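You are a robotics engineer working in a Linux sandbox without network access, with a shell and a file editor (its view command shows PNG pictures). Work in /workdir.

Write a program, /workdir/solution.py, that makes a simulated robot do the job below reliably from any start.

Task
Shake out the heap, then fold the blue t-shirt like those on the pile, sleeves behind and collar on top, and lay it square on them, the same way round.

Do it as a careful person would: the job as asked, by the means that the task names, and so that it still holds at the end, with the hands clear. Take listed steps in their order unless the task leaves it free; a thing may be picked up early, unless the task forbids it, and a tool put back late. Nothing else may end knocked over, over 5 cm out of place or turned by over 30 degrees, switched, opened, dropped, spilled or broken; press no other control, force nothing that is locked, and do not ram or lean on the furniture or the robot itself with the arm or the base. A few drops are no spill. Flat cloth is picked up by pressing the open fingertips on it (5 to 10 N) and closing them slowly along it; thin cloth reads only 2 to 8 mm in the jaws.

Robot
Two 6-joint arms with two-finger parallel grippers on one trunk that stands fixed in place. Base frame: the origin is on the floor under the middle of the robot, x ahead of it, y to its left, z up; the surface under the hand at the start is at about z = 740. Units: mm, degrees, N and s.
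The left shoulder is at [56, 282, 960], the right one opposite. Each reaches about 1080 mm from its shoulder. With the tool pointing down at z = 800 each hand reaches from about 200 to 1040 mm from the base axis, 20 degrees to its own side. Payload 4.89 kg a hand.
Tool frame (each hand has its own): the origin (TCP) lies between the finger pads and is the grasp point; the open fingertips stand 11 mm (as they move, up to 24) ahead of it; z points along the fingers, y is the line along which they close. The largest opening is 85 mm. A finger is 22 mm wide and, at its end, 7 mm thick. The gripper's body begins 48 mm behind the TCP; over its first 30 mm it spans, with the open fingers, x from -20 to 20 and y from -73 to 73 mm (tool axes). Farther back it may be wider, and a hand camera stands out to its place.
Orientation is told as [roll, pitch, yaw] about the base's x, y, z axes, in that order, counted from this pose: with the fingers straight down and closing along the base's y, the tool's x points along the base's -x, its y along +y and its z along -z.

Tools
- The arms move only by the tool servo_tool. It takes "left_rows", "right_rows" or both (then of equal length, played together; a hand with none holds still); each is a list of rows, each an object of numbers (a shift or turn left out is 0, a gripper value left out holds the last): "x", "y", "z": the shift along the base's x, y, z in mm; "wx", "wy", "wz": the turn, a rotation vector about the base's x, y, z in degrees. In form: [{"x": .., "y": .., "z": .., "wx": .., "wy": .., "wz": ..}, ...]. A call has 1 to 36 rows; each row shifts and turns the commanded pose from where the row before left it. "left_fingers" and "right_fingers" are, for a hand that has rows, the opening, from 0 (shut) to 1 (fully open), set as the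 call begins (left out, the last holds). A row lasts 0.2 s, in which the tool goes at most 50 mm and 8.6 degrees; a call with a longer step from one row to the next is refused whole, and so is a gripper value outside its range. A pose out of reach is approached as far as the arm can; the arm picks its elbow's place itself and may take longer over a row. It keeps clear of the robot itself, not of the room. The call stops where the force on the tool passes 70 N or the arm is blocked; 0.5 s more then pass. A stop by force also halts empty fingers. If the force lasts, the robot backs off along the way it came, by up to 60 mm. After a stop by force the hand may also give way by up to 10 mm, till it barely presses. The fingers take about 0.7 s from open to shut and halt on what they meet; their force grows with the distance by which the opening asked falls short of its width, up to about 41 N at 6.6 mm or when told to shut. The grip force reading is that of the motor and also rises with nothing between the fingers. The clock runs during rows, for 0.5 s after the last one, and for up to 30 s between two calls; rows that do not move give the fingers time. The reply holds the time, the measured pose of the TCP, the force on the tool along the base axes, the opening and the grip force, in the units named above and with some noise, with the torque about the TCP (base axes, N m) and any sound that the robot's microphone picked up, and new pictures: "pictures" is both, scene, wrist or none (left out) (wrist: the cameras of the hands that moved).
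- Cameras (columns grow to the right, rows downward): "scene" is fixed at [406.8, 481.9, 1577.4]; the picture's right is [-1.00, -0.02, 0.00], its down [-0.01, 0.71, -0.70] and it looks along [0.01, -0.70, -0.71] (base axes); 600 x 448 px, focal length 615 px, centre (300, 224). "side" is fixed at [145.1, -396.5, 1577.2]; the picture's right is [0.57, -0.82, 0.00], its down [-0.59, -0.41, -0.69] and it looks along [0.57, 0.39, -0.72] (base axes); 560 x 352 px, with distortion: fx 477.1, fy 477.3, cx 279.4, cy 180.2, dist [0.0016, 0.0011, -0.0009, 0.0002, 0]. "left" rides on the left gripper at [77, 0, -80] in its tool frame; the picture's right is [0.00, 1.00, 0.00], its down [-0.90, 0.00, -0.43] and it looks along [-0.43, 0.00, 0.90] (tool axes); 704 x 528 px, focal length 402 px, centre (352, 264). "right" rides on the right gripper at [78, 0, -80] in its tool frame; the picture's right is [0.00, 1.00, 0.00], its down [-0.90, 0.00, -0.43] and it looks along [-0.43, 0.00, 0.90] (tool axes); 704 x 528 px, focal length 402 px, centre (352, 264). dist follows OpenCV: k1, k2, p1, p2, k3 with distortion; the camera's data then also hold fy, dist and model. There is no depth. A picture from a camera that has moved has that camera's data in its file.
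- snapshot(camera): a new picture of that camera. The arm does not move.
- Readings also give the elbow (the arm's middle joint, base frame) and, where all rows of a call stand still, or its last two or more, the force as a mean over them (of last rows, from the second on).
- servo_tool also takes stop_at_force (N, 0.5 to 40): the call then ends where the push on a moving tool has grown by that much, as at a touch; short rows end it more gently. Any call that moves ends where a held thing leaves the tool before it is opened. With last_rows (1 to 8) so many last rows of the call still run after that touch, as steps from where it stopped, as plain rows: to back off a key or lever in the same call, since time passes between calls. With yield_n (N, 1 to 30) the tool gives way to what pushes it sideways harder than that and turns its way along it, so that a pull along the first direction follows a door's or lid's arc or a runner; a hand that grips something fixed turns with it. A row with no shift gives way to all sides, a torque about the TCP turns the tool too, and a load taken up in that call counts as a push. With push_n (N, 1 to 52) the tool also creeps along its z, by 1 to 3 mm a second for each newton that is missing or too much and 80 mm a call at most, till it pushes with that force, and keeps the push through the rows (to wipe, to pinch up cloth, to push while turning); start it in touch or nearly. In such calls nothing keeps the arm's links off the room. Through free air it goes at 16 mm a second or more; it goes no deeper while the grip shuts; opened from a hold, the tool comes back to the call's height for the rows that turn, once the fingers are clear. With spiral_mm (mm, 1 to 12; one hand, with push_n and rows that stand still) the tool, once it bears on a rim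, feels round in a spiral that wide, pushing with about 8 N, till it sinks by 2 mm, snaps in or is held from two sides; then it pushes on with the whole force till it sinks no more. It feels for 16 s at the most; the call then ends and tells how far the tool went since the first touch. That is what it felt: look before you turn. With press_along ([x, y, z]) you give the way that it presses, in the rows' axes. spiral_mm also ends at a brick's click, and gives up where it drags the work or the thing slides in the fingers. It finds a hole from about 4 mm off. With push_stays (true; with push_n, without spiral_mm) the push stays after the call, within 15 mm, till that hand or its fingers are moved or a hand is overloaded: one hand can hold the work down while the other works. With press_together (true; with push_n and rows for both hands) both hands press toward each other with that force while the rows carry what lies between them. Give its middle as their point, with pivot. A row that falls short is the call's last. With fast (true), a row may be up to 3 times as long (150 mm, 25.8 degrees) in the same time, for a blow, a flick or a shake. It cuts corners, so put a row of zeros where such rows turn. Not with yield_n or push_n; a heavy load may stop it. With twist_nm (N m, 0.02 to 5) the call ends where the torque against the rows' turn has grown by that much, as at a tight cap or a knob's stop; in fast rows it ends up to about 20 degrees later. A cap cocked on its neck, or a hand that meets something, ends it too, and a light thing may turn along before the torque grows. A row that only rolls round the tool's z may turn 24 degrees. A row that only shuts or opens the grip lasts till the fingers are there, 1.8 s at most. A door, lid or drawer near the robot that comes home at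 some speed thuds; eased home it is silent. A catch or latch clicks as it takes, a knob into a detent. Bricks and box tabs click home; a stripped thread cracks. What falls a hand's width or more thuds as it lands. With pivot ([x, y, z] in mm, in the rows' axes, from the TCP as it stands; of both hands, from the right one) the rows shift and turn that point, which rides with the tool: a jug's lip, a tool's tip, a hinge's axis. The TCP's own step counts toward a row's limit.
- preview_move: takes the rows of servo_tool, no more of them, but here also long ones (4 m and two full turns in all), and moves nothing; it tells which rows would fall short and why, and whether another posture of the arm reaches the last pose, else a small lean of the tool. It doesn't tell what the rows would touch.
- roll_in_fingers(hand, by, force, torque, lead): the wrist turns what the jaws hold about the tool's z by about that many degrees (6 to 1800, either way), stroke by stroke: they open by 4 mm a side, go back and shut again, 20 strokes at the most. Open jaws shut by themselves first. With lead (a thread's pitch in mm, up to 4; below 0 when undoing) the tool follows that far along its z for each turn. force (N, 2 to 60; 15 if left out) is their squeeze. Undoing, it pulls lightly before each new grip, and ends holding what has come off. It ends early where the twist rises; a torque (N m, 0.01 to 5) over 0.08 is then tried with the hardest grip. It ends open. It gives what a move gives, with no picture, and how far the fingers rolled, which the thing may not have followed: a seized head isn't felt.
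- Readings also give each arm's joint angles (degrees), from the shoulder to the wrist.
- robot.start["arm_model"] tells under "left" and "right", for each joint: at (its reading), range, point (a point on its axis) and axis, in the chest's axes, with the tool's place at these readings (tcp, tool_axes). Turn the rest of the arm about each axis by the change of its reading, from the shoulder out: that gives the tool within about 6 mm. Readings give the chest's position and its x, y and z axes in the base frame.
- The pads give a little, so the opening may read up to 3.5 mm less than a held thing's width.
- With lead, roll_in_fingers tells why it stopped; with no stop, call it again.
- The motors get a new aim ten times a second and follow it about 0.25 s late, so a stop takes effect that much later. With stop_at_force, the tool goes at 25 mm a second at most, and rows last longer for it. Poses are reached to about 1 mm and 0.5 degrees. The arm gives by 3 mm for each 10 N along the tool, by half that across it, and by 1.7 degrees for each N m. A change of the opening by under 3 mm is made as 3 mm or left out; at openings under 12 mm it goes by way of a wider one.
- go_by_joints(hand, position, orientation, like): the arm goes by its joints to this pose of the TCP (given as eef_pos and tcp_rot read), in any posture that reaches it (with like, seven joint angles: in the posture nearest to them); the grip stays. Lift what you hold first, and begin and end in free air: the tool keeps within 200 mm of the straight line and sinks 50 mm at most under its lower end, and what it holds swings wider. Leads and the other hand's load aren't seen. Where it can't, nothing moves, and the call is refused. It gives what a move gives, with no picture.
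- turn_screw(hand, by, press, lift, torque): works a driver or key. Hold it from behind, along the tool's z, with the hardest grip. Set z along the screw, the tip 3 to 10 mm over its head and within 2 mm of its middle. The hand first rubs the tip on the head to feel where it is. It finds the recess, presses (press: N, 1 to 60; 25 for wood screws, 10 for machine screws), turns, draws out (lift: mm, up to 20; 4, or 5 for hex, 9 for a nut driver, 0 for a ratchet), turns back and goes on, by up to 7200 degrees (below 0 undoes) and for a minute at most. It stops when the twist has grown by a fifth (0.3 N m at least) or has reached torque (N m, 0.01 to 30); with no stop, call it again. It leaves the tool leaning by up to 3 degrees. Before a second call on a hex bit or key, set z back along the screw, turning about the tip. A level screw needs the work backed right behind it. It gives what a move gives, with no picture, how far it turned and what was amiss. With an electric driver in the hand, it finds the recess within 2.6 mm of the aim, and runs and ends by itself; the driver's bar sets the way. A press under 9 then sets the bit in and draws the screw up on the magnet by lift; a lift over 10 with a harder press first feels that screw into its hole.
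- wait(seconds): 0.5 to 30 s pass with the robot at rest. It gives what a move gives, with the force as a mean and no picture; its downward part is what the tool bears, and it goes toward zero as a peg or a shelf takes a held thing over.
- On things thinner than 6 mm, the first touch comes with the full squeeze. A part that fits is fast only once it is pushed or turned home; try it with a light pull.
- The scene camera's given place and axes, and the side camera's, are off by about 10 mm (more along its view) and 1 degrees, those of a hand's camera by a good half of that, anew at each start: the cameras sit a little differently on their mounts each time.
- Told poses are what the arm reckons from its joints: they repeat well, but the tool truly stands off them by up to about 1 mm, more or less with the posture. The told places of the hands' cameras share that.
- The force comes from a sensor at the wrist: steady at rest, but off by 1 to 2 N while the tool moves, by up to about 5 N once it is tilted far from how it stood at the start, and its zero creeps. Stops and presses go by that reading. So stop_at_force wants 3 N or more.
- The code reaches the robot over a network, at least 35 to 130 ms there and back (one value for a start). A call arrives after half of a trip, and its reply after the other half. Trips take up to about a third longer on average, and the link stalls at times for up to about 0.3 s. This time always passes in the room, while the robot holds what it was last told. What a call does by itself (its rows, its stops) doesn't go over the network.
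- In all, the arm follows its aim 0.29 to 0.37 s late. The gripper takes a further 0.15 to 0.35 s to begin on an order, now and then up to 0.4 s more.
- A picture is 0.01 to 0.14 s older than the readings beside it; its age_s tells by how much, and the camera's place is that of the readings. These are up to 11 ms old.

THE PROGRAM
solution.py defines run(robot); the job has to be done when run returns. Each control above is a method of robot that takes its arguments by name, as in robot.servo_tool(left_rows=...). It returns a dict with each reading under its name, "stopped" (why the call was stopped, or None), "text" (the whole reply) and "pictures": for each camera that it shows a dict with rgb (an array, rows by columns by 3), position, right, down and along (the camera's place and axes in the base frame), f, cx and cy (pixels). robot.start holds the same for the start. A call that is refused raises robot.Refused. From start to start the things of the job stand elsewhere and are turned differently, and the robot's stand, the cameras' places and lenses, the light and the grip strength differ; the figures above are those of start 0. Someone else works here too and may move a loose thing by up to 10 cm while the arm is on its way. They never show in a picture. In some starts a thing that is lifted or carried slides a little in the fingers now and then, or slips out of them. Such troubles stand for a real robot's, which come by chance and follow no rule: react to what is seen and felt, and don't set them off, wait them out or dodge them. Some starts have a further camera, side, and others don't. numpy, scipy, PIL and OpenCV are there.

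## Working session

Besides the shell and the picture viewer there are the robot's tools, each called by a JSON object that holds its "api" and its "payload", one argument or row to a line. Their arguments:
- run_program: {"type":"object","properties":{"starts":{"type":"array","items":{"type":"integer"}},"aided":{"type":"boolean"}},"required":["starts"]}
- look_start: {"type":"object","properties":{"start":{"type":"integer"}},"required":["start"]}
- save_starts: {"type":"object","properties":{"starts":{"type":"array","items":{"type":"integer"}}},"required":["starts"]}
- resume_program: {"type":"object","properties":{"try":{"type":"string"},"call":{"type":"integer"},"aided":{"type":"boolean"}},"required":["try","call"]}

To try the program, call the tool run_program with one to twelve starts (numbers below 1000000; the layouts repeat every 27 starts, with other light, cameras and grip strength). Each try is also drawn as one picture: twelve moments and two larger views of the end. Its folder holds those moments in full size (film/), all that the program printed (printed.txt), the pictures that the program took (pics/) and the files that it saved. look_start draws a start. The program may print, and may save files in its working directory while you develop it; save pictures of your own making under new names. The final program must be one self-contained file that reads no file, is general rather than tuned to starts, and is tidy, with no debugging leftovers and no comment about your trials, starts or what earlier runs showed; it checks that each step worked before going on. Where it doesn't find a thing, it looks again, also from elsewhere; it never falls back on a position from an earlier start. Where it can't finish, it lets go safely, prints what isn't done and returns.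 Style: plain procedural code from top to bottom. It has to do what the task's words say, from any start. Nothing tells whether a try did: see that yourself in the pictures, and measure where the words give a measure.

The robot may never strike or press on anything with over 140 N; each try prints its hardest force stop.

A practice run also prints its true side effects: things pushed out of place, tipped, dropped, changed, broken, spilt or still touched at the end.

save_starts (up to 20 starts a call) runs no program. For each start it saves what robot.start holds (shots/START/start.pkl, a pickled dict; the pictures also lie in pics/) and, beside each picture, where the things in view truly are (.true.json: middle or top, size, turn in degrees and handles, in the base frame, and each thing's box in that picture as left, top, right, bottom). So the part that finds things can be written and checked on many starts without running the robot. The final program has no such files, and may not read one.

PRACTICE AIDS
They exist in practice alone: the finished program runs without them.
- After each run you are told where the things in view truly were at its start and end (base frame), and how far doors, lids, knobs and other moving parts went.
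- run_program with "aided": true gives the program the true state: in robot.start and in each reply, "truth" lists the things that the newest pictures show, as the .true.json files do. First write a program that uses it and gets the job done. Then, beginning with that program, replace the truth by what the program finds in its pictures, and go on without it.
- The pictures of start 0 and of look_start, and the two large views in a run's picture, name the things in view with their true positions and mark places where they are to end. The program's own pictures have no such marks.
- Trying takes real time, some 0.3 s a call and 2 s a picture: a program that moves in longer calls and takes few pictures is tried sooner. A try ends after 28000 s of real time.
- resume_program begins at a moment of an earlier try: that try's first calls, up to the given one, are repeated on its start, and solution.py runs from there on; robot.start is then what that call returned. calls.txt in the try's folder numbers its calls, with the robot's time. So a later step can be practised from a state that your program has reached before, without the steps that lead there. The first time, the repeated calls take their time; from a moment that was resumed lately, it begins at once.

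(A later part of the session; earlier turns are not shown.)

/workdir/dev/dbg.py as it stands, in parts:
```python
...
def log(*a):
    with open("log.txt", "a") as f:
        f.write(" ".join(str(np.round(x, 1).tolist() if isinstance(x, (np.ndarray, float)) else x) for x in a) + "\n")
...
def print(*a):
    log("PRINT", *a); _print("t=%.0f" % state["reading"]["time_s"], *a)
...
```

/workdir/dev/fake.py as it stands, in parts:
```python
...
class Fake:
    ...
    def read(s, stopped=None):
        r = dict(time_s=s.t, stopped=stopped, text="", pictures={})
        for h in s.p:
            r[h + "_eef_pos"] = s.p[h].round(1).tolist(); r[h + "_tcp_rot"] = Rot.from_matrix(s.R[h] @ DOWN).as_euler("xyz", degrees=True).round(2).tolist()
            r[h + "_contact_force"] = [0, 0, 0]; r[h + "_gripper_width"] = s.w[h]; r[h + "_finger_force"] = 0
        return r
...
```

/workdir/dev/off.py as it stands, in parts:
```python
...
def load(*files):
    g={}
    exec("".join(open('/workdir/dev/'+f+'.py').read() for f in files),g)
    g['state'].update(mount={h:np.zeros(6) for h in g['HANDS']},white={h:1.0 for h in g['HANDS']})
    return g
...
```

View /workdir/dev/m.png

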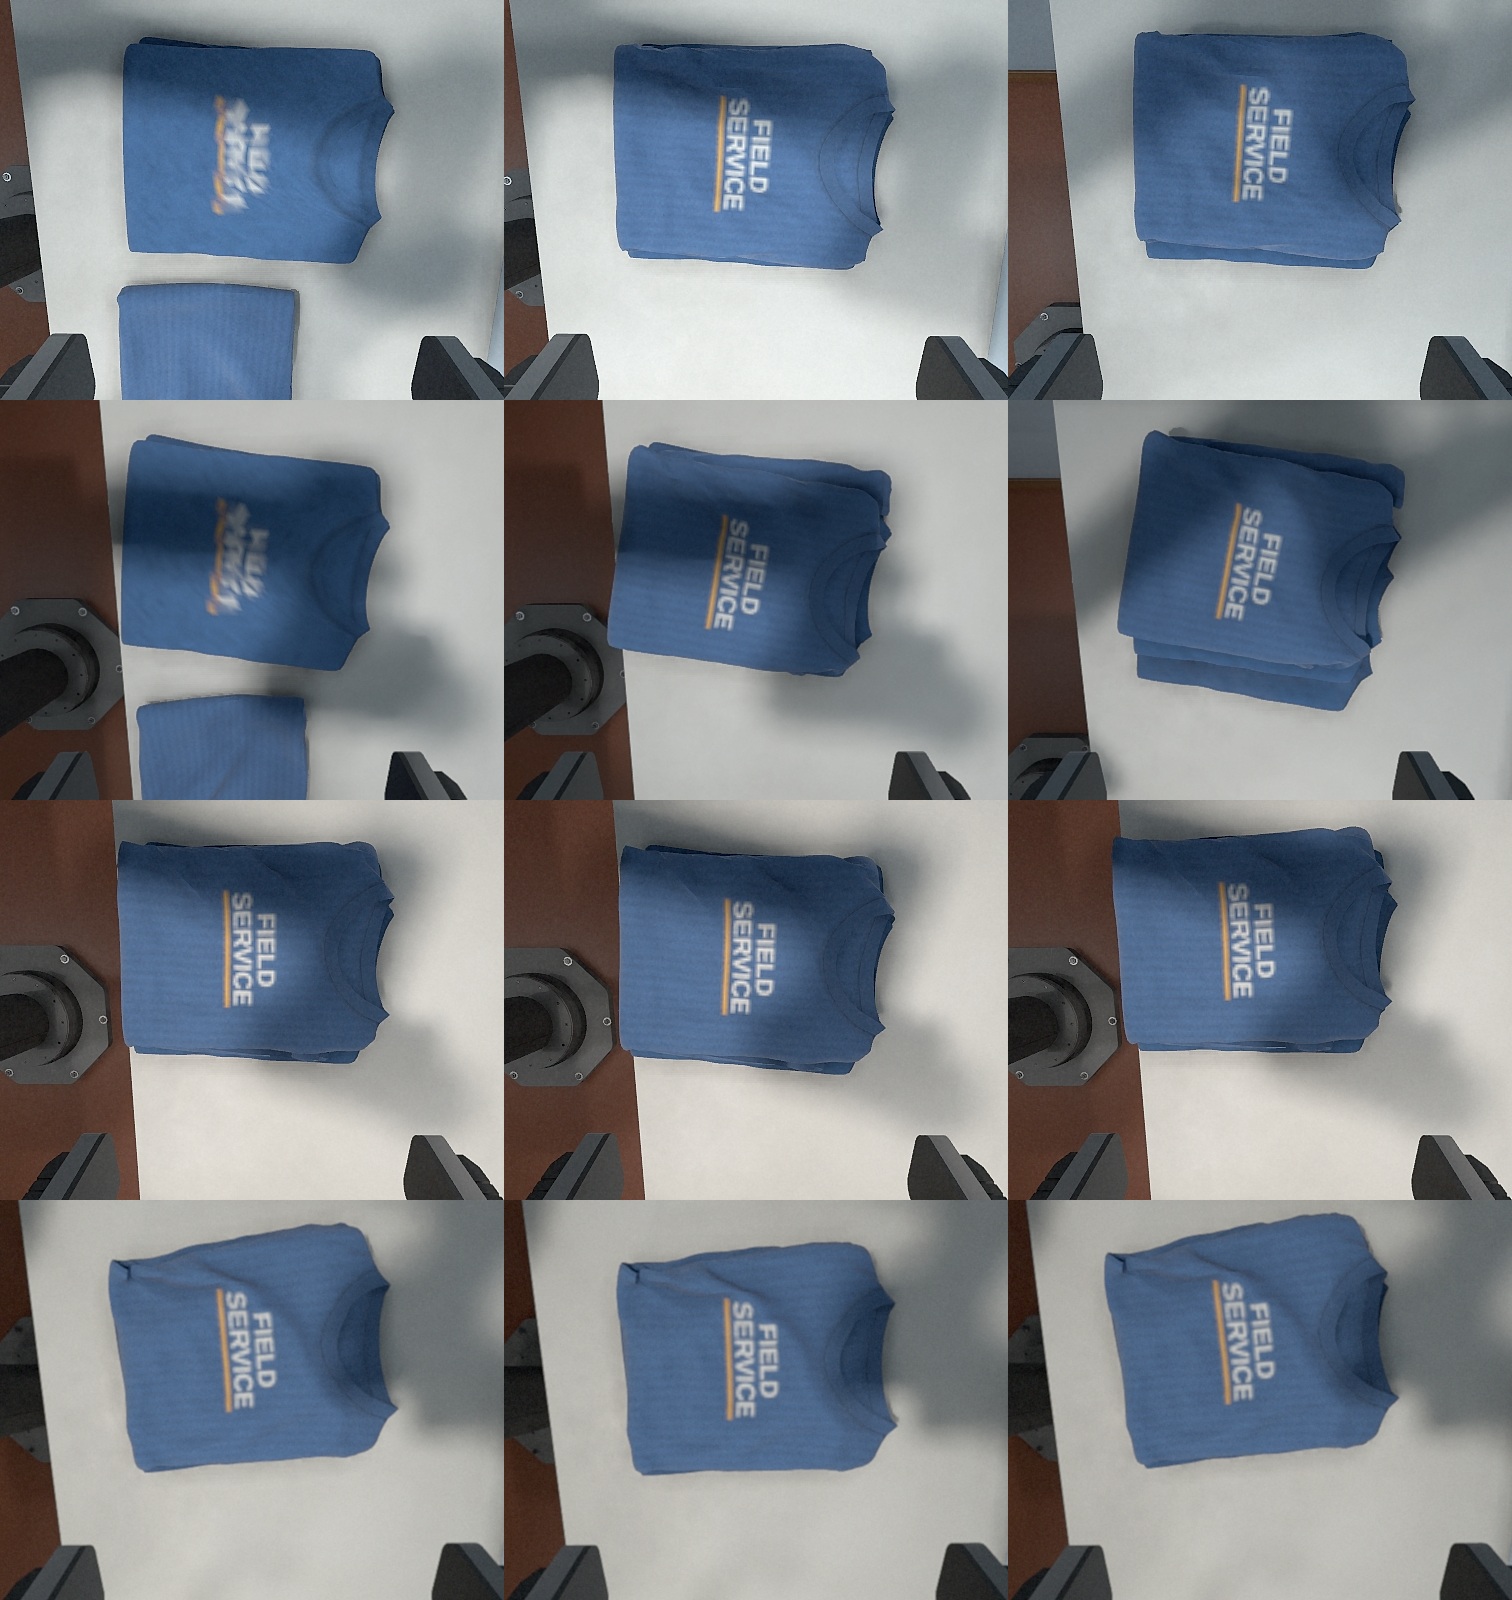

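```bash
cd /workdir/dev; grep -n -A22 "def push_pile_home" old/steps_036.py | tail -12; ls old; cat b1.py b2.py; python3 - <<'EOF'
import glob,re
for r in sorted(glob.glob('/workdir/runs/0[3-4]*/log.txt')):
    L=open(r).read().split('\n')
    for i,l in enumerate(L):
        if re.match(r'#\d+ \S*push_pile_home/shift',l):
            for j in range(i+3,i+6):
                if re.match(r'#\d+ \S*push_pile_home t',L[j]): print(r.split('/')[-2],L[i+1][9:62],'->',L[j+1][9:90]); break
EOF
python3 - <<'EOF'
import json,glob
t=json.load(open(glob.glob('/workdir/shots/8/pics/*side.true.json')[0] if glob.glob('/workdir/shots/8/pics/*side.true.json') else glob.glob('/workdir/shots/2/pics/*scene.true.json')[0]))
for x in t['things']:
    if 'fold' in x['name']: print(x)
for s in range(27):
    for f in glob.glob('/workdir/shots/%d/pics/*.true.json'%s):
        k=[(x['centre'],x['yaw']) for x in json.load(open(f))['things'] if 'fold' in x['name']]
        if len(k)==2: print(s,k); break
EOF
```

```text
394-        way = normal + np.clip(offset @ left_of(normal) / (offset @ normal), -slant, slant) * left_of(normal)
395-        lever, twisting = -depth / 2 * way - 17 * normal, turn(UP, twist)
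396-        spot, goal = middle + lever, middle + (offset @ normal) * way + twisting[:2, :2] @ lever
397-        R = tool((heading(normal) + 135) % 180 - 135, 28, normal)
398-        move([{"left": (at(spot - 35 * normal, TABLE + z), R)} for z in (190, 110)], fingers=85)
399-        if not shift(["left"], -91 * UP, stop_at_force=8):
400-            move([{"left": (at(spot, TABLE + 19), R)}, {"left": (at(goal, TABLE + 19), twisting @ R)}], step=16)
401-        move([{"left": (position("left") + at(-25 * normal, up), attitude("left"))} for up in (0, 130)])
402-        state["pile"] = find_pile(middle_of(home), home["axis"], PILE_TOP + 12)
403-    if length(offset) > 40 or abs(twist) > 20:
404-        raise Trouble("the pile is not back in its place")
405-
dbg_041.py
dry_041.py
e1.py
e10.py
e11.py
e12.py
e13.py
e14.py
e15.py
e16.py
e17.py
e18.py
e19.py
e2.py
e20.py
e21.py
e22.py
e23.py
e24.py
e25.py
e26.py
e3.py
e4.py
e5.py
e6.py
e7.py
e8.py
e9.py
motion_034.py
motion_035.py
motion_036.py
motion_041.py
motion_old.py
see_035.py
see_036.py
see_041.py
shape_034.py
shape_035.py
shape_036.py
shape_041.py
steps_034.py
steps_035.py
steps_036.py
steps_041.py
def body():
    pile = state["pile"] = find_pile(middle_of(state["pile"]), state["pile"]["axis"])
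    package = find_package(np.array([590.0, 80.0]), -Y)
    park(["right"])
    front, edge = -package["axis"], package["foot"] + 8 * package["axis"]
    pinch({"left": grip("left", edge, front, heading(front) - 90)}, width=56, push=12, top=TABLE + 20, least=2.6)
    foot, axis = pile["foot"], pile["axis"]
    def one(spot, face, z, lean=0): return {"left": (at(spot, z), tool(heading(face) - 90, lean, face))}
    stops = [one(edge - back * front, front, TABLE + z) for back, z in ((5, 75), (100, 245), (210, 430))]
    move(stops, step=35); shot("h0"); stops = []
    for share in (1 / 3, 2 / 3, 1):
        spot = (1 - share) * (edge - 210 * front) + share * (foot + 250 * axis)
        face = toward(heading(front) + share * angle_between(front, axis))
        stops.append(one(spot, face, PILE_TOP + 400, 30 * share))
    move(stops, step=35); shot("h1")
    stops = ((327, 390, 45), (327, 340, 45), (200, 210, 42))
    move([one(foot + ahead * axis, axis, PILE_TOP + z, lean) for ahead, z, lean in stops], step=30); shot("h2")
    stops = ((67, 78, 40), (7, 36, 40))
    move([one(foot + ahead * axis, axis, PILE_TOP + z, lean) for ahead, z, lean in stops], step=30); shot("h3")
    let_go(["left"], -50 * axis)
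    overhang(find_pile(middle_of(pile), pile["axis"], PILE_TOP + 12)["outline"], pile); shot("h4"); shot("h5", "left")
def note(name, cams=("scene", "left", "right")):
    ims = []
    for c in cams:
        r = state["robot"].r.snapshot(camera=c); ims.append(cv2.resize(np.uint8(r["pictures"][c]["rgb"][..., ::-1]), (600, 448)))
        if c != "scene": pickle.dump(dict(r["pictures"][c], truth=r.get("truth"), where=name, state=keep(), reading={k: v for k, v in state["reading"].items() if k != "pictures"}), open("w_%s_%s.pkl" % (name, c), "wb"))
        for t in r.get("truth") or []:
            if "own_corners" in t: T = t
    cv2.imwrite(name + ".png", np.hstack(ims))
    try:
        o = np.array(T["own_corners"]); print(name, "hem %.0f" % length(o[0] - o[1]), "own", o.tolist(), "neck", T["neck"], "hands", position("left"), position("right"))
    except NameError: print(name, "no truth")
def body():
    package = find_package(np.array([445.0, -190.0]), -Y)
    front, edge = -package["axis"], package["foot"] + 8 * package["axis"]
    pinch({h: grip(h, p[:2], front, heading(front) - 90) for h, (p, _) in astride(edge, front, 0).items()},
          width=56, push=12, top=TABLE + 20, least=2.6)
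    foot, axis = state["pile"]["foot"], state["pile"]["axis"]
    note("h0")
    stops = [astride(edge - back * front, front, TABLE + z) for back, z in ((5, 75), (100, 245), (210, 430))]
    move(stops[:2], step=35); note("h1"); move(stops[2:], step=35, rest=3); note("h2"); stops = []
    for share in (1 / 3, 2 / 3, 1):
        spot = (1 - share) * (edge - 210 * front) + share * (foot + 250 * axis)
        face = toward(heading(front) + share * angle_between(front, axis))
        stops.append(astride(spot, face, PILE_TOP + 400, 30 * share))
    move(stops, step=35, rest=3); note("h3")
    stops = ((327, 390, 45), (327, 340, 45), (200, 210, 42), (67, 78, 40), (7, 36, 40))
    stops = [astride(foot + ahead * axis, axis, PILE_TOP + z, lean) for ahead, z, lean in stops]
    move(stops[:3], step=30); note("h4"); move(stops[3:], step=30); note("h5")
    let_go(HANDS, -50 * axis); park(HANDS)
    pile = state["pile"]
    print(overhang(find_pile(middle_of(pile), pile["axis"], PILE_TOP + 12)["outline"], pile)); note("h6")
036_start27  [628.3, -59.0, 759.8] [0.0, 27.9, -104.6] F [0.7, 0. ->  [593.9, 330.9, 771.0] [0.8, 27.7, -104.8] F [1.7, -13.9, 28.5] w 87.7 2.6 [7.0, 
036_start35  [674.8, 571.4, 759.3] [0.0, 28.1, -99.2] F [1.0, -0. ->  [696.3, 650.4, 760.1] [0.0, 27.8, -98.4] F [0.9, -4.6, 3.2] w 86.4 1.4 [-23.1, 4
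036_start44  [626.3, 600.0, 758.5] [-0.2, 27.9, -81.3] F [0.1, -0 ->  [626.0, 676.0, 760.2] [0.2, 27.9, -81.4] F [0.1, -3.1, 2.4] w 86.4 1.1 [-26.8, 3
036_start49  [506.8, 337.7, 758.9] [-0.1, 27.8, -85.6] F [1.3, 1. ->  [479.3, 397.0, 761.8] [0.9, 28.2, -89.6] F [4.0, -4.8, 7.3] w 85.6 0.2 [0.4, 25.
041_start54  [665.9, -54.4, 756.3] [0.2, 20.0, -104.8] F [0.4, -0 ->  [635.7, 319.7, 764.9] [0.5, 20.4, -105.5] F [-0.6, -10.2, 18.0] w 88.0 2.3 [4.8,
041_start54  [878.5, 421.0, 756.8] [6.4, -5.4, -14.4] F [0.4, 0.3 ->  [723.8, 464.0, 757.6] [0.0, 19.9, -15.3] F [1.7, -1.1, 0.0] w 85.1 0.1 [-12.1, 4
042_start31  [679.5, -13.3, 757.7] [-0.1, 20.2, -93.3] F [0.5, -0 ->  [766.7, 504.3, 757.5] [-0.1, 20.0, -93.4] F [-0.2, -2.4, 2.0] w 85.1 0.2 [-11.1,
042_start56  [698.8, -153.4, 757.5] [1.7, 19.0, -100.2] F [0.2, 0 ->  [706.4, 182.4, 758.1] [0.1, 19.9, -100.8] F [-0.4, -2.2, 1.9] w 85.2 0.0 [15.9, 
042_start62  [626.1, 186.9, 756.4] [-0.2, 20.1, -98.0] F [-1.1, 0 ->  [709.4, 647.6, 764.4] [0.2, 20.0, -94.0] F [-2.8, -7.6, 17.4] w 88.0 1.9 [-24.5,
042_start71  [546.3, 226.3, 756.8] [0.0, 20.2, -81.1] F [-0.5, -0 ->  [613.7, 677.4, 757.2] [-0.1, 19.9, -81.5] F [-0.6, -3.5, -0.7] w 85.2 1.3 [-30.3
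042_start71  [362.7, 790.5, 758.2] [0.2, -20.1, 13.0] F [-1.3, -0 ->  [431.3, 823.2, 758.5] [-0.5, -19.8, 8.5] F [-5.6, -3.5, 5.0] w 85.6 2.3 [-69.5, 
042_start76  [704.8, -37.3, 757.2] [0.1, 20.0, -89.5] F [-1.3, -1 ->  [541.9, 396.8, 756.7] [0.0, 19.8, -90.1] F [-1.1, -2.9, -0.2] w 85.2 0.3 [-3.4, 
042_start76  [767.7, 563.3, 757.1] [-0.3, 13.0, 1.7] F [0.0, -0.4 ->  [613.1, 552.0, 758.1] [0.0, 19.5, 0.6] F [1.3, 0.1, 0.0] w 85.2 0.1 [-23.8, 38.0
043_start31  [666.2, -3.7, 756.5] [0.0, 20.0, -92.9] F [0.6, 0.1, ->  [761.2, 501.5, 757.9] [-0.1, 20.0, -92.8] F [0.6, -3.3, 3.0] w 85.1 0.2 [-11.0, 
043_start33  [686.2, 48.3, 757.4] [0.2, 20.0, -93.0] F [-0.9, 0.7 ->  [639.4, 537.9, 757.0] [-0.3, 19.9, -93.5] F [-0.5, -1.8, 2.1] w 85.1 0.0 [-17.0,
043_start39  [657.3, -7.3, 758.3] [-0.1, 19.9, -81.5] F [0.5, -0. ->  [732.2, 419.8, 756.2] [0.0, 20.0, -81.7] F [0.2, -0.7, 0.3] w 85.2 0.5 [-4.4, 44
043_start39  [490.3, 539.1, 756.8] [0.3, -19.9, 10.1] F [-0.9, -0 ->  [556.9, 560.7, 759.0] [-0.5, -20.1, 8.4] F [-3.7, -2.1, 4.9] w 85.7 0.9 [-35.5, 
043_start42  [703.9, -52.5, 757.8] [0.3, 20.0, -96.7] F [-0.1, -0 ->  [754.2, 334.9, 756.9] [-0.2, 20.0, -97.2] F [-0.7, -3.1, 1.0] w 85.0 0.2 [2.8, 4
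043_start45  [724.3, -73.2, 758.6] [0.0, 20.0, -94.1] F [-0.6, -0 ->  [770.4, 357.5, 757.2] [-0.1, 19.9, -94.7] F [-0.8, -3.6, 2.4] w 85.2 0.6 [0.9, 4
043_start46  [643.2, -132.3, 756.2] [0.0, 19.9, -100.1] F [0.6, 0 ->  [570.1, 278.6, 757.7] [0.0, 20.0, -99.9] F [0.8, -2.0, 0.5] w 85.2 0.2 [9.9, 31.
043_start46  [808.1, 400.9, 758.4] [2.3, 3.7, -8.5] F [0.2, -0.2, ->  [740.0, 407.8, 757.4] [0.2, 18.6, -9.5] F [1.1, -1.2, 0.8] w 85.2 0.0 [-8.3, 49.
043_start48  [647.4, -101.0, 757.9] [-0.1, 19.5, -84.3] F [-0.4,  ->  [572.6, 182.6, 757.1] [0.0, 20.2, -84.7] F [0.2, -1.1, 0.6] w 85.3 0.6 [19.0, 36
043_start52  [733.8, -109.5, 757.8] [3.5, 16.9, -85.6] F [-0.6, 0 ->  [773.0, 317.8, 757.0] [0.1, 19.9, -86.9] F [0.4, -1.6, 0.0] w 85.1 0.8 [4.0, 49.
043_start61  [550.3, 263.9, 756.9] [-0.2, 19.7, -94.7] F [1.1, -0 ->  [572.2, 815.9, 757.2] [-0.1, 20.1, -95.2] F [1.0, -3.6, 2.3] w 85.1 0.3 [-44.8, 
043_start62  [621.4, 152.3, 757.4] [0.0, 19.9, -97.9] F [-0.5, 0. ->  [699.4, 646.8, 766.6] [0.1, 19.8, -98.2] F [-2.7, -10.5, 21.8] w 88.0 0.1 [-25.1
043_start71  [583.8, 193.2, 755.9] [0.3, 19.9, -80.8] F [0.1, -0. ->  [623.1, 678.6, 757.4] [-0.4, 20.1, -81.3] F [-0.6, -3.1, 1.4] w 85.2 0.2 [-29.8,
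043_start80  [580.4, 238.3, 756.6] [-0.3, 20.1, -90.8] F [-1.0, 0 ->  [567.0, 748.0, 757.7] [0.1, 20.1, -90.7] F [0.3, -2.3, 1.1] w 85.0 0.9 [-39.6, 3
0 [([530.0, 508.0, 769.0], -105.0), ([544.0, 514.0, 749.0], -107.0)]
1 [([477.0, 382.0, 769.0], -91.0), ([493.0, 384.0, 749.0], -94.0)]
2 [([709.0, 338.0, 769.0], -100.0), ([725.0, 340.0, 749.0], -103.0)]
3 [([621.0, 598.0, 769.0], -91.0), ([638.0, 599.0, 749.0], -94.0)]
5 [([736.0, 370.0, 769.0], -83.0), ([751.0, 383.0, 749.0], -85.0)]
11 [([713.0, 455.0, 769.0], -98.0), ([729.0, 454.0, 749.0], -101.0)]
12 [([759.0, 574.0, 769.0], -81.0), ([773.0, 590.0, 749.0], -84.0)]
14 [([564.0, 581.0, 769.0], -95.0), ([580.0, 578.0, 749.0], -98.0)]
19 [([543.0, 438.0, 769.0], -99.0), ([559.0, 439.0, 749.0], -102.0)]
20 [([738.0, 429.0, 769.0], -88.0), ([755.0, 436.0, 749.0], -90.0)]
21 [([533.0, 332.0, 769.0], -84.0), ([547.0, 344.0, 749.0], -86.0)]
22 [([412.0, 550.0, 769.0], -89.0), ([429.0, 554.0, 749.0], -92.0)]
25 [([785.0, 472.0, 769.0], -86.0), ([800.0, 480.0, 749.0], -89.0)]
```

```bash
cd /workdir; ls; ls dev; wc -l dev/*.py; cat dev/steps.py
```

```text
dev
pics
runs
shots
solution.py
start0
_r.py
alltops.py
arm.py
b1.py
b2.py
b3.py
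base.py
col.py
dbg.py
dry.py
ed.py
fake.py
fin.py
fin2.py
gp.py
lay.py
lg.py
m.png
m2.png
m3.png
meas.py
mk.sh
mont.py
motion.py
off.py
old
om.py
ortho.py
ov_left0.png
ov_left1.png
ov_right0.png
ov_right1.png
ov_scene0.png
ov_scene1.png
ov_side0.png
ov_side1.png
overview.py
pr.py
prof.py
res.py
see.py
shape.py
skew.py
sl.py
sm.py
sp.py
st2.py
steps.py
stk.py
strips.py
t1.py
t2.py
t3.py
t4.py
t5.py
t6.py
t7.py
tb.py
tb2.py
th.py
tops.py
x1.py
     9 dev/_r.py
     4 dev/alltops.py
    46 dev/arm.py
    21 dev/b1.py
    31 dev/b2.py
    18 dev/b3.py
   227 dev/base.py
    22 dev/col.py
    73 dev/dbg.py
    73 dev/dry.py
     8 dev/ed.py
    51 dev/fake.py
    41 dev/fin.py
    22 dev/fin2.py
    17 dev/gp.py
    14 dev/lay.py
    13 dev/lg.py
    22 dev/meas.py
    18 dev/mont.py
   239 dev/motion.py
    41 dev/off.py
    18 dev/om.py
    23 dev/ortho.py
    21 dev/overview.py
    11 dev/pr.py
    35 dev/prof.py
    21 dev/res.py
   193 dev/see.py
   145 dev/shape.py
    26 dev/skew.py
    14 dev/sl.py
    19 dev/sm.py
    14 dev/sp.py
    21 dev/st2.py
   488 dev/steps.py
    11 dev/stk.py
    15 dev/strips.py
    18 dev/t1.py
     5 dev/t2.py
     7 dev/t3.py
    14 dev/t4.py
    20 dev/t5.py
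    14 dev/t6.py
    21 dev/t7.py
    14 dev/tb.py
    11 dev/tb2.py
    12 dev/th.py
    11 dev/tops.py
    11 dev/x1.py
  2243 total
# ---------------------------------------------------------------- handling cloth

def radius(hand, spot):
    return length(spot - SHOULDER[hand])


def x_at(hand, y, distance):
    """The x at which a hand at this y is this far from its shoulder."""
    return SHOULDER[hand][0] + np.sqrt(max(distance ** 2 - (y - SHOULDER[hand][1]) ** 2, 0))


def grip(hand, spot, line, usual):
    """A spot, and an attitude near the usual yaw in which both fingertips touch it and close along a line, if in reach."""
    choices = [(change, lean) for change in range(-90, 91, 5) for lean in range(-46, 47, 2)]
    for change, lean in sorted(choices, key=length):
        yaw = usual + (heading(line) + change - usual) % 180 - 90
        R = tool(yaw, lean, toward(yaw))
        if not overreach(*posture(hand, at(spot, TABLE + 22), R)).any():
            return spot, R
    raise Trouble("the cloth lies out of reach")


def check_unmoved(hand, spot):
    """Make sure that the cloth under a hovering hand lies as it did in the last look."""
    around = np.dstack([*np.mgrid[-45:45:3, -45:45:3], np.zeros((30, 30))]) + at(spot, TABLE + 8)
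    colours, seen = sample(take(hand), around)
    changes = []
    for view in state["views"]:
        earlier, shown = sample(view, around)
        if (seen & shown).sum() > 400:
            changes.append(np.mean(((blueness(colours) > 0.22) != (blueness(earlier) > 0.22))[seen & shown]))
    if min(changes, default=0) > 0.25:
        raise Missed("the cloth has been moved")


def pinch(grips, width=44, push=7, top=TABLE + 8, hover=140, least=1.0):
    """Press the open fingertips on the cloth at {hand: (spot, attitude)} and close them on at least this thickness."""
    move([{h: (at(spot, top) - hover * R[:, 2], R) for h, (spot, R) in grips.items()}], fingers=width, rest=1)
    for hand, (spot, _) in grips.items():
        check_unmoved(hand, spot)
    move([{h: (at(spot, top + 40), R) for h, (spot, R) in grips.items()}])
    for hand in grips:
        touch_down(hand)
    set_fingers(grips, 0, push_n=push, press_along=[0, 0, -1])
    shift(grips, 6 * UP, rest=3)
    if min(map(opening, grips)) < least:
        let_go(grips, [0, 0], width)
        raise Missed("a pinch caught too little cloth")


def pair(right, left, z, yaw=-90, lean=0, way=X):
    """Poses for both hands at one height, with the same attitude."""
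    return {"left": (at(left, z), tool(yaw, lean, way)), "right": (at(right, z), tool(yaw, lean, way))}


def raise_and_stretch(right, way, span, z, yaw=-90):
    """Lift what both hands hold into a line from this place of the right hand, and pull it just taut."""
    goal = pair(right + 20 * way, right + (span - 25) * way, z, yaw)
    if max(position(h)[2] for h in HANDS) < 1000:
        move([{h: (at(0.75 * position(h) + 0.25 * goal[h][0], 1000), attitude(h)) for h in HANDS}, goal])
    else:
        move([goal])
    for step, options in ((55, {"stop_at_force": 3}), (-4, {})):
        move([{h: (position(h) + at(way, 0) * step * sign, attitude(h)) for h, sign in zip(HANDS, (1, -1))}], **options)
    return (position("left") - position("right"))[:2]


def fold_over(grips, point, normal, rise=0.35, lean=0):
    """Carry the pinched spots in arcs to their mirror images across a line, and let go."""
    stops = []
    for t in np.linspace(0, 1, 7)[1:]:
        stops.append({})
        for hand, (spot, R) in grips.items():
            distance = 2 * (point - spot) @ normal
            share = t / 2 + (1 - np.cos(np.pi * t)) / 4
            z = TABLE + 28 + 11 * t + rise * distance * np.sin(np.pi * t)
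            stops[-1][hand] = at(spot + share * distance * normal, z), tool(heading(R[:, 1]) - 90, lean * t, -normal)
    move(stops, step=33)
    let_go(grips, lean * normal, 34 - lean * 0.8)


def retried(step, *arguments):
    """Do a step, up to three times while its grasp misses."""
    for _ in range(2):
        try:
            return step(*arguments)
        except Missed as trouble:
            print("Trying again:", trouble)
    return step(*arguments)


# ---------------------------------------------------------------- shaking out

def tip_to_lift(outline, printed):
    """The lobe of a heap that sticks out farthest. Of an open shirt, the wearer's left sleeve or the corner opposite."""
    cloth = filled(outline)
    collar = collar_of(outline) if cloth.sum() * CELL ** 2 > 1.2e5 else None
    outline = outline[(outline < state["far corner"] - 60).all(1)]
    if collar:
        middle, out = collar
        side = left_of(out) * (1 if printed is None else -1)
        tip = outline[(outline @ side).argmax()]
        if (tip - middle) @ side > 280 > (middle - tip) @ out:
            return tip, -side
        return outline[(outline @ (side + out)).argmin()], unit(side + out)
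    reach = length(outline - centre_of(cloth))
    lobe = (reach > reach.max() - 20) & (length(outline - outline[reach.argmax()]) < 70)
    tip = nearest(outline, outline[lobe].mean(0))
    return tip, unit(centre_of(cloth) - tip)


def holding():
    return [h for h in HANDS if 1 < opening(h) < 15]


def put_down():
    """Empty the hands. A hanging shirt is lowered so that its held end sticks out toward the right hand."""
    carrier = [h for h in holding() if h == "left" or position(h)[2] > 850][:1]
    for hand in sorted(set(HANDS) - set(carrier)):
        set_fingers([hand], 50)
        shift([hand], max(1000 - position(hand)[2], 1) * UP)
        park([hand])
    for hand in carrier:
        end = np.maximum(state["near corner"] + [170, 110], [450, -300])
        over = end + [50, 230]
        stops = ((position(hand), max(position(hand)[2], 1100)), (over, 1400), (over, 1030), (end, 775))
        try:
            move([{hand: (at(spot, z), tool(-45))} for spot, z in stops])
        finally:
            let_go([hand], [0, 0], 50)
        park([hand])


def lift_by_tip(spots):
    """Take the shirt up by a tip with the right hand and shake it out. The left hand fetches a tip that lies too far."""
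    tip, inward = tip_to_lift(*find_shirt(spots))
    hand = "right" if radius("right", tip) < 1000 else "left"
    park([h for h in HANDS if h != hand])
    pinch({hand: grip(hand, tip + 13 * inward, inward, -45)}, width=50, top=TABLE + 20, hover=190)
    if hand == "left":
        put_down()
        raise Missed("the tip lay beyond the right hand's reach")
    over = state["near corner"] + [300, 380]
    way = unit(over - SHOULDER["right"])
    over = SHOULDER["right"] + way * min(radius("right", over), 745)
    move([{"right": (at(position("right"), 1000), attitude("right"))},
          {"right": (at(over, 1400), tool(heading(way), 50, way))},
          {"right": (at(over, 1690), tool(heading(way), 90, way))}])
    shake(["right"], 120, 3)


def sight_lowest_corner(spot, azimuth, distance):
    """Look sideways at the hanging shirt. Gives the camera's place, and its lowest corner as seen from there or None."""
    R = tool(azimuth, 66, toward(azimuth))
    move([{"left": (spot - distance * R[:, 2], R)}], fingers=85, rest=2)
    view = take("left", arms=())
    across, heights = np.arange(-170, 170, CELL), np.arange(1400, 790, -CELL)
    points = at(spot, 0) + across[:, None] * at(left_of(toward(azimuth)), 0) + heights[:, None, None] * UP
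    colours, seen = sample(view, points)
    for patch in patches(grown(grown(seen & (blueness(colours) > 0.26), -2), 2), 1500):
        rows, columns = np.nonzero(patch)
        if heights[rows.min()] > spot[2] + 60:
            return camera(view)[0], points[rows.max(), int(columns[rows >= rows.max() - 3].mean())]
    return camera(view)[0], None


def catch_lowest_corner():
    """With the left hand, take the corner of the shirt that hangs lowest. A shirt that hangs short is lowered first."""
    spot = at(position("right"), 955)
    distance = radius("left", spot[:2])
    azimuth = heading(spot[:2] - SHOULDER["left"]) - np.degrees(np.arccos(min((distance + 25000 / distance) / 780, 1)))
    while True:
        eye, corner = sight_lowest_corner(spot, azimuth - 35, 300)
        if corner is not None and corner[2] < 1050:
            break
        if position("right")[2] < 1420 or "right" not in holding():
            raise Trouble("the shirt does not hang from the hand")
        shift(["right"], -100 * UP)
    other_eye, other = sight_lowest_corner(corner + 22 * UP, azimuth, 190)
    if other is None:
        raise Missed("the lowest corner went out of sight")
    shares = np.linalg.lstsq(np.stack([corner - eye, other_eye - other], 1), other_eye - eye, rcond=None)[0]
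    sighted, corner = eye + shares[0] * (corner - eye), other_eye + shares[1] * (other - other_eye)
    if length(corner - sighted) > 20:
        raise Missed("the two views disagree about the lowest corner")
    R = attitude("left")
    move([{"left": (corner + at(ahead * toward(azimuth), up), R)} for ahead, up in ((-130, 35), (9, 19))], step=35)
    set_fingers(["left"], 0)
    if opening("left") < 1:
        set_fingers(["left"], 85)
        shift(["left"], -200 * R[:, 2])
        raise Missed("the lowest corner was not caught")


def lay_diagonally():
    """Stretch the shirt between its two corners and draw it out on the table; the right hand lets go."""
    span = length(position("left") - position("right")) + 15
    front, y = state["near corner"] + [50, 40]
    right = np.array([max(front, x_at("right", y, 315)), y])
    way = unit(np.array([max(1.2 * (y + 230), 0, x_at("left", y + span, 315) - right[0]), span]))
    line = raise_and_stretch(right + 240 * X, way, span, 1330)
    stops = ((330, 1300), (330, 1200), (0, 870), (0, 830))
    move([pair(right - x * left_of(way), right - x * left_of(way) + line, z) for x, z in stops])
    let_go(["right"], [0, 0], 50)
    return right + 200 * way - 240 * left_of(way), way


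# ---------------------------------------------------------------- folding

def check_folded(box, proper_length, leeway=25):
    """Make sure that a folded shirt is about as wide as the pile, about this long, and without loose ends."""
    if max(abs(box["width"] - state["pile"]["width"] + 5), abs(box["length"] - proper_length)) > leeway:
        raise Trouble(f"a fold came out {box['width']:.0f} by {box['length']:.0f} mm")
    if overhang(box["outline"], box) > leeway - 5:
        raise Trouble("cloth sticks out of a fold")
    return box


def lay_face_up(spot, way):
    """The left hand holds a hem corner. Add the shoulder of that side, and spread the shirt toward the robot."""
    outline, _ = find_shirt({"right": spot}, again=0)
    collar = collar_of(outline, turn(UP, -125)[:2, :2] @ way)
    if collar is None:
        raise Trouble("the shirt has not fallen open")
    middle, out = collar
    shoulder = nearest(outline, middle + (state["pile"]["width"] / 2 - 2) * left_of(out) - 32 * out)
    pinch({"right": grip("right", shoulder - 20 * out, left_of(out), -45)})
    front, y = state["near corner"] + [0, 85]
    end = min(np.clip(760, front + 400, front + 500), x_at("left", y + 580, 895) - 65)
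    start = max(end - 440, 320)
    line = raise_and_stretch(np.array([start + 60, y]), toward(80), 610, 1310)
    shake(HANDS, 60, 2)
    stops = ((start, 1280), (start + 40, 1190), (end - 20, 790), (end, 772))
    move([pair(np.array([x, y]), [x, y] + line, z, -85) for x, z in stops], step=35)
    let_go(["left"], [0, 0], 50)


def lay_face_down():
    """The right hand holds a shoulder. Add the hem below it, and lay the shirt over with that side folded in."""
    shoulder = position("right")[:2]
    outline, printed = find_shirt({"left": shoulder + [-150, 480]}, again=0)
    if printed is None:
        raise Trouble("the shirt does not lie face up")
    near, far = outline[(outline @ [-1, 1.2]).argmax()], outline[(outline @ [1, 1.2]).argmax()]
    if not 250 < length(far - near) < 520:
        raise Trouble("the hem does not lie open")
    way = unit(far - near)
    hem = nearest(outline, far - (208 - state["pile"]["width"] / 2) * way)
    pinch({"left": grip("left", hem - 24 * left_of(way), way, -90)}, width=54, push=10, least=2.8)
    span = length(position("left") - position("right"))
    front, side = state["near corner"]
    y = np.clip(-330, side + 15, side + 90)
    end = np.clip(max(x_at("right", y, 410), x_at("left", y + span, 410)), front + 25, front + 130)
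    start = min(end + 535, x_at("right", y, 1015), x_at("left", y + span, 1015))
    line = raise_and_stretch(np.array([min(shoulder[0], 760), y]), Y, span, 1330)
    shake(HANDS, 60, 2)
    stops = ((start, 1290, 55), (start, 1235, 55), (end + 55, 800, 40), (end, 770, 40))
    move([pair(np.array([x, y]), [x, y] + line, z, lean=lean) for x, z, lean in stops], step=35)
    let_go(HANDS, [-45, 0])
    return np.array([end - 10, y - 55])


def fold_far_side(corner):
    """Fold the far sleeve and the far side in, so that the collar ends in the middle."""
    outline, _ = find_shirt({"left": corner + [190, 560], "right": corner + [230, 160]})
    point, axis, miss = line_through(edge_facing(outline, -X))
    axis *= -np.sign(axis[1])
    collar = collar_of(outline, axis)
    if collar is None or miss > 10:
        raise Trouble("the first fold does not lie straight")
    away = left_of(axis)
    below, beside = (collar[0] - outline) @ axis, (outline - point) @ away
    sleeve, hem = outline[beside.argmax()], outline[(beside + below).argmax()]
    if (hem - point) @ away > 425:
        raise Trouble("the hem gapes, as only one of its layers was caught")
    neck, width = point + axis * ((collar[0] - point) @ axis), state["pile"]["width"]
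    top = neck + (14 + np.clip(2 * (collar[0] - neck) @ away, width - 22, width - 6)) * away
    bottom = neck + (14 + width - 4) * away - below.max() * axis
    grips = {"left": grip("left", hem + 20 * (axis - away), away, -90), "right": grip("right", sleeve - 17 * away, away, -30)}
    pinch(grips)
    fold_over(grips, top, left_of(unit(bottom - top)))
    return collar[0], axis


def fold_hem(collar, axis):
    """Fold the hem up to just under the collar, by both its corners where the right hand reaches one."""
    outline, _ = find_shirt({"left": collar - 540 * axis, "right": collar - 140 * axis})
    strip = check_folded(box_of(outline, axis), 2 * state["pile"]["length"] - 20, 32)
    axis, foot = strip["axis"], strip["foot"]
    collar, beside = collar_of(outline, axis), 100 * left_of(axis)
    if collar and abs((collar[0] - foot) @ left_of(axis)) > 22:
        raise Trouble("the collar is not in the middle")
    if radius("right", foot + beside) < max(radius("left", foot + beside + 600 * axis) - 10, 920):
        beside = -beside
    spots = {"left": foot + beside, "right": foot - beside} if radius("right", foot - beside) < 1015 else {"left": foot}
    grips = {h: grip(h, nearest(outline, spot) + 14 * axis, axis, 0) for h, spot in spots.items()}
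    if len(grips) == 1:
        park(["right"])
    pinch(grips, width=56, push=12, top=TABLE + 14, least=2.6)
    fold = foot + (strip["length"] - state["pile"]["length"] - 10) * axis
    level = {h: (spots[h] + (14 + 0.03 * (foot - spots[h])[0]) * axis, grips[h][1]) for h in grips}
    fold_over(level, fold, axis, 0.35 if len(grips) > 1 else 0.22, 15)
    return fold + 200 * axis, axis


# ---------------------------------------------------------------- stacking

def find_package(spot, axis):
    """Measure the folded shirt, which lies near this spot with its collar this way."""
    outline, printed = find_shirt({"left": spot + [-60, 330], "right": spot})
    box = check_folded(box_of(outline, axis), state["pile"]["length"] - 5, 28 if printed is None else 45)
    return {**box, "face up": printed is not None}


def place_for_pile(package):
    """Where the pile's foot has to be, beside the folded shirt, for both hands to work over it."""
    pile = state["pile"]
    spread = pile["outline"] - pile["foot"]
    y = min(max(package["outline"][:, 1].max() + 35 - spread[:, 1].min(), 60), pile["foot"][1])
    least, most = x_at("left", y + 90, 460), x_at("right", y - 90 + 327 * pile["axis"][1], 930) - 327
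    x = np.clip(pile["foot"][0], least, most) if least < most else (least + most) / 2
    return np.array([max(x, state["near corner"][0] + 10 - spread[:, 0].min()), y])


def draw_pile(offset):
    """Press on the middle of the bare pile and draw it over the table."""
    if length(offset) < 15:
        return
    pile = state["pile"]
    spot, R = grip("left", middle_of(pile), pile["axis"], -90)
    move([{"left": (at(spot, PILE_TOP + z), R)} for z in (160, 40)], fingers=43)
    touch_down("left")
    set_fingers(["left"], 43, push_n=25)
    shift(["left"], at(offset, 0), step=14, push_n=25)
    shift(["left"], 130 * UP, fingers=52)
    state["pile"] = find_pile(middle_of(pile) + offset, pile["axis"])


def astride(spot, face, z, lean=0):
    """Poses for both hands on the folded edge of a package whose front looks in this direction when it hangs."""
    return pair(spot - 90 * left_of(face), spot + 90 * left_of(face), z, heading(face) - 90, lean, face)


def hang_package(package):
    """Take a folded shirt up by its folded edge. Gives the direction in which its front then looks."""
    axis, foot = package["axis"], package["foot"]
    face = axis if package["face up"] else -axis
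    grips = {h: grip(h, p[:2] + 14 * axis, axis, heading(face) - 90) for h, (p, _) in astride(foot, face, 0).items()}
    outer_finger_down = turn(at(left_of(axis), 0), -6)
    pinch({h: (spot, outer_finger_down @ R) for h, (spot, R) in grips.items()}, width=56, push=12, top=TABLE + 20, least=4)
    move([astride(foot + ahead * axis, face, TABLE + z) for ahead, z in ((19, 75), (114, 245), (224, 430))], step=35, rest=4)
    return face


def lay_package(spot, old_axis, foot, axis, top):
    """Hang the folded shirt from its folded edge, turn it, and lay it face up on a surface of this height."""
    face = hang_package(find_package(spot, old_axis))
    start = (position("left") + position("right"))[:2] / 2
    move([astride(start + share * (foot + 250 * axis - start), toward(heading(face) + share * angle_between(face, axis)),
                  PILE_TOP + 400, 30 * share) for share in (1 / 3, 2 / 3, 1)] +
         [astride(foot + 327 * axis, axis, top + 390, 45)], step=35, rest=5)
    stops = ((327, 338, 45), (71, 78, 40), (11, 36, 40))
    move([astride(foot + ahead * axis, axis, top + z, lean) for ahead, z, lean in stops], step=30)
    if len(holding()) < 2:
        raise Trouble("the folded shirt has slipped out of a hand")
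    let_go(HANDS, -50 * axis)
    park(HANDS)


def square_up():
    """Where the laid shirt overhangs the pile more on one side than on the other, pat it inward."""
    pile = state["pile"]
    axis, half = pile["axis"], pile["width"] / 2
    for pats_left in range(2, -1, -1):
        outline = find_pile(middle_of(pile), axis, PILE_TOP + 12)["outline"]
        spread = outline - pile["foot"]
        side = max((left_of(axis), -left_of(axis)), key=lambda way: (spread @ way).max())
        more, less = (spread @ side).max() - half, (spread @ -side).max() - half
        if more < 15 or more - less < 8 or not pats_left:
            break
        edge = pile["foot"] + np.clip(spread[(spread @ side).argmax()] @ axis, 50, 290) * axis + (half + 11) * side
        goal = ((more + less) / 2 if less > 5 else 7) - 19
        stops = ((more + 30, 150), (more + 30, 3), (5, 3), (3, 14), (goal, 14), (goal + 30, 30), (goal + 30, 150))
        R = tool(heading(axis) - 90)
        move([{"left": (at(edge + out * side, PILE_TOP + z), R)} for out, z in stops[:2]], fingers=50)
        move([{"left": (at(edge + out * side, PILE_TOP + z), R)} for out, z in stops[2:]], step=16)
    if overhang(outline, pile) > 25:
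        raise Trouble("the shirt does not lie square on the pile")


def stack(spot, axis):
    """Bring the pile within reach, and lay the folded shirt square on it. A shirt in the pile's way is moved first."""
    package = find_package(spot, axis)
    state["pile"] = find_pile(middle_of(state["pile"]), state["pile"]["axis"])
    state.setdefault("home", state["pile"])
    if place_for_pile(package)[1] > 470:
        foot = np.array([max(state["near corner"][0] + 60, 470), state["near corner"][1] + 80])
        retried(lay_package, spot, axis, foot, X, TABLE)
        spot, axis = foot + 175 * X, X
        package = find_package(spot, axis)
    state["stacking"] = True
    draw_pile(place_for_pile(package) - state["pile"]["foot"])
    pile = state["pile"]
    retried(lay_package, spot, axis, pile["foot"], pile["axis"], PILE_TOP)
    square_up()


def take_off_pile():
    """Pick the shirt up from on or beside the pile."""
    pile = state["pile"]
    state["views"] = look({"left": middle_of(pile), "right": middle_of(pile) - 400 * Y})
    depths = ndimage.distance_transform_edt(cloth_in(state["views"], [TABLE + 20])[0] & ~filled(pile["outline"]))
    spot = spots_of(np.unravel_index(depths.argmax(), depths.shape))
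    if depths.max() * CELL < 45:
        spot = pile["foot"] + 290 * pile["axis"] - 90 * left_of(pile["axis"])
    park(["right"])
    pinch({"left": grip("left", spot, pile["axis"], -45)}, top=PILE_TOP + 45)


def push_pile_home():
    """Push the pile back by its sides, along lines through its middle, with the fingertips just over the table."""
    for pushes_left in range(4, -1, -1):
        pile, home = state["pile"], state["home"]
        axis, twist = pile["axis"], angle_between(pile["axis"], home["axis"])
        middle = pile["foot"] + axis * home["length"] / 2
        offset = middle_of(home) - middle
        if length(offset) < 28 or not pushes_left:
            break
        normal = max((axis, -axis, left_of(axis), -left_of(axis)), key=lambda side: side @ offset)
        depth, slant = (home["length"] + 20, 0) if abs(normal @ axis) > 0.5 else (home["width"], 0.4)
        way = normal + np.clip(offset @ left_of(normal) / (offset @ normal), -slant, slant) * left_of(normal)
        lever, twisting = -depth / 2 * way - 17 * normal, turn(UP, twist)
        spot, goal = middle + lever, middle + (offset @ normal) * way + twisting[:2, :2] @ lever
        R = tool((heading(normal) + 135) % 180 - 135, 20, normal)
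        move([{"left": (at(spot - 35 * normal, TABLE + z), R)} for z in (190, 110)], fingers=85)
        if not shift(["left"], -93 * UP, stop_at_force=8):
            move([{"left": (at(spot, TABLE + 17), R)}, {"left": (at(goal, TABLE + 17), twisting @ R)}], step=16)
        move([{"left": (position("left") + at(-25 * normal, up), attitude("left"))} for up in (0, 130)])
        state["pile"] = find_pile(middle_of(home), home["axis"], PILE_TOP + 12)
    if length(offset) > 40 or abs(twist) > 20:
        raise Trouble("the pile is not back in its place")


# ---------------------------------------------------------------- the job

def start_over():
    """Put the shirt down on the free part of the table and the pile in its place. Gives where to look for the shirt."""
    if state["stacking"] and not holding():
        retried(take_off_pile)
    put_down()
    if state["stacking"]:
        draw_pile(middle_of(state["home"]) - middle_of(state["pile"]))
        state["stacking"] = False
    return {"left": state["near corner"] + [280, 680], "right": state["near corner"] + [280, 220]}


def fold_and_stack():
    """Take the shirt from its heap to the top of the pile, beginning anew where a step fails."""
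    heap = find_things()
    for attempt in range(ATTEMPTS):
        try:
            retried(lift_by_tip, start_over() if attempt else {"right": heap})
            retried(catch_lowest_corner)
            retried(lay_face_up, *lay_diagonally())
            corner = retried(lay_face_down)
            collar, axis = retried(fold_far_side, corner)
            spot, axis = retried(fold_hem, collar, axis)
            return stack(spot, axis)
        except Trouble as trouble:
            print("An attempt failed:", trouble)
    raise Trouble("the shirt does not lie folded and square on the pile")


def tidy_up():
    """Leave the hands empty and the pile in its place."""
    put_down()
    if "home" in state:
        push_pile_home()


def run(robot):
    state.clear()
    state.update(robot=robot, reading=robot.start, stacking=False)
    for step in (fold_and_stack, tidy_up, put_down):
        try:
            step()
        except Trouble as trouble:
            print("Not done:", trouble)
```

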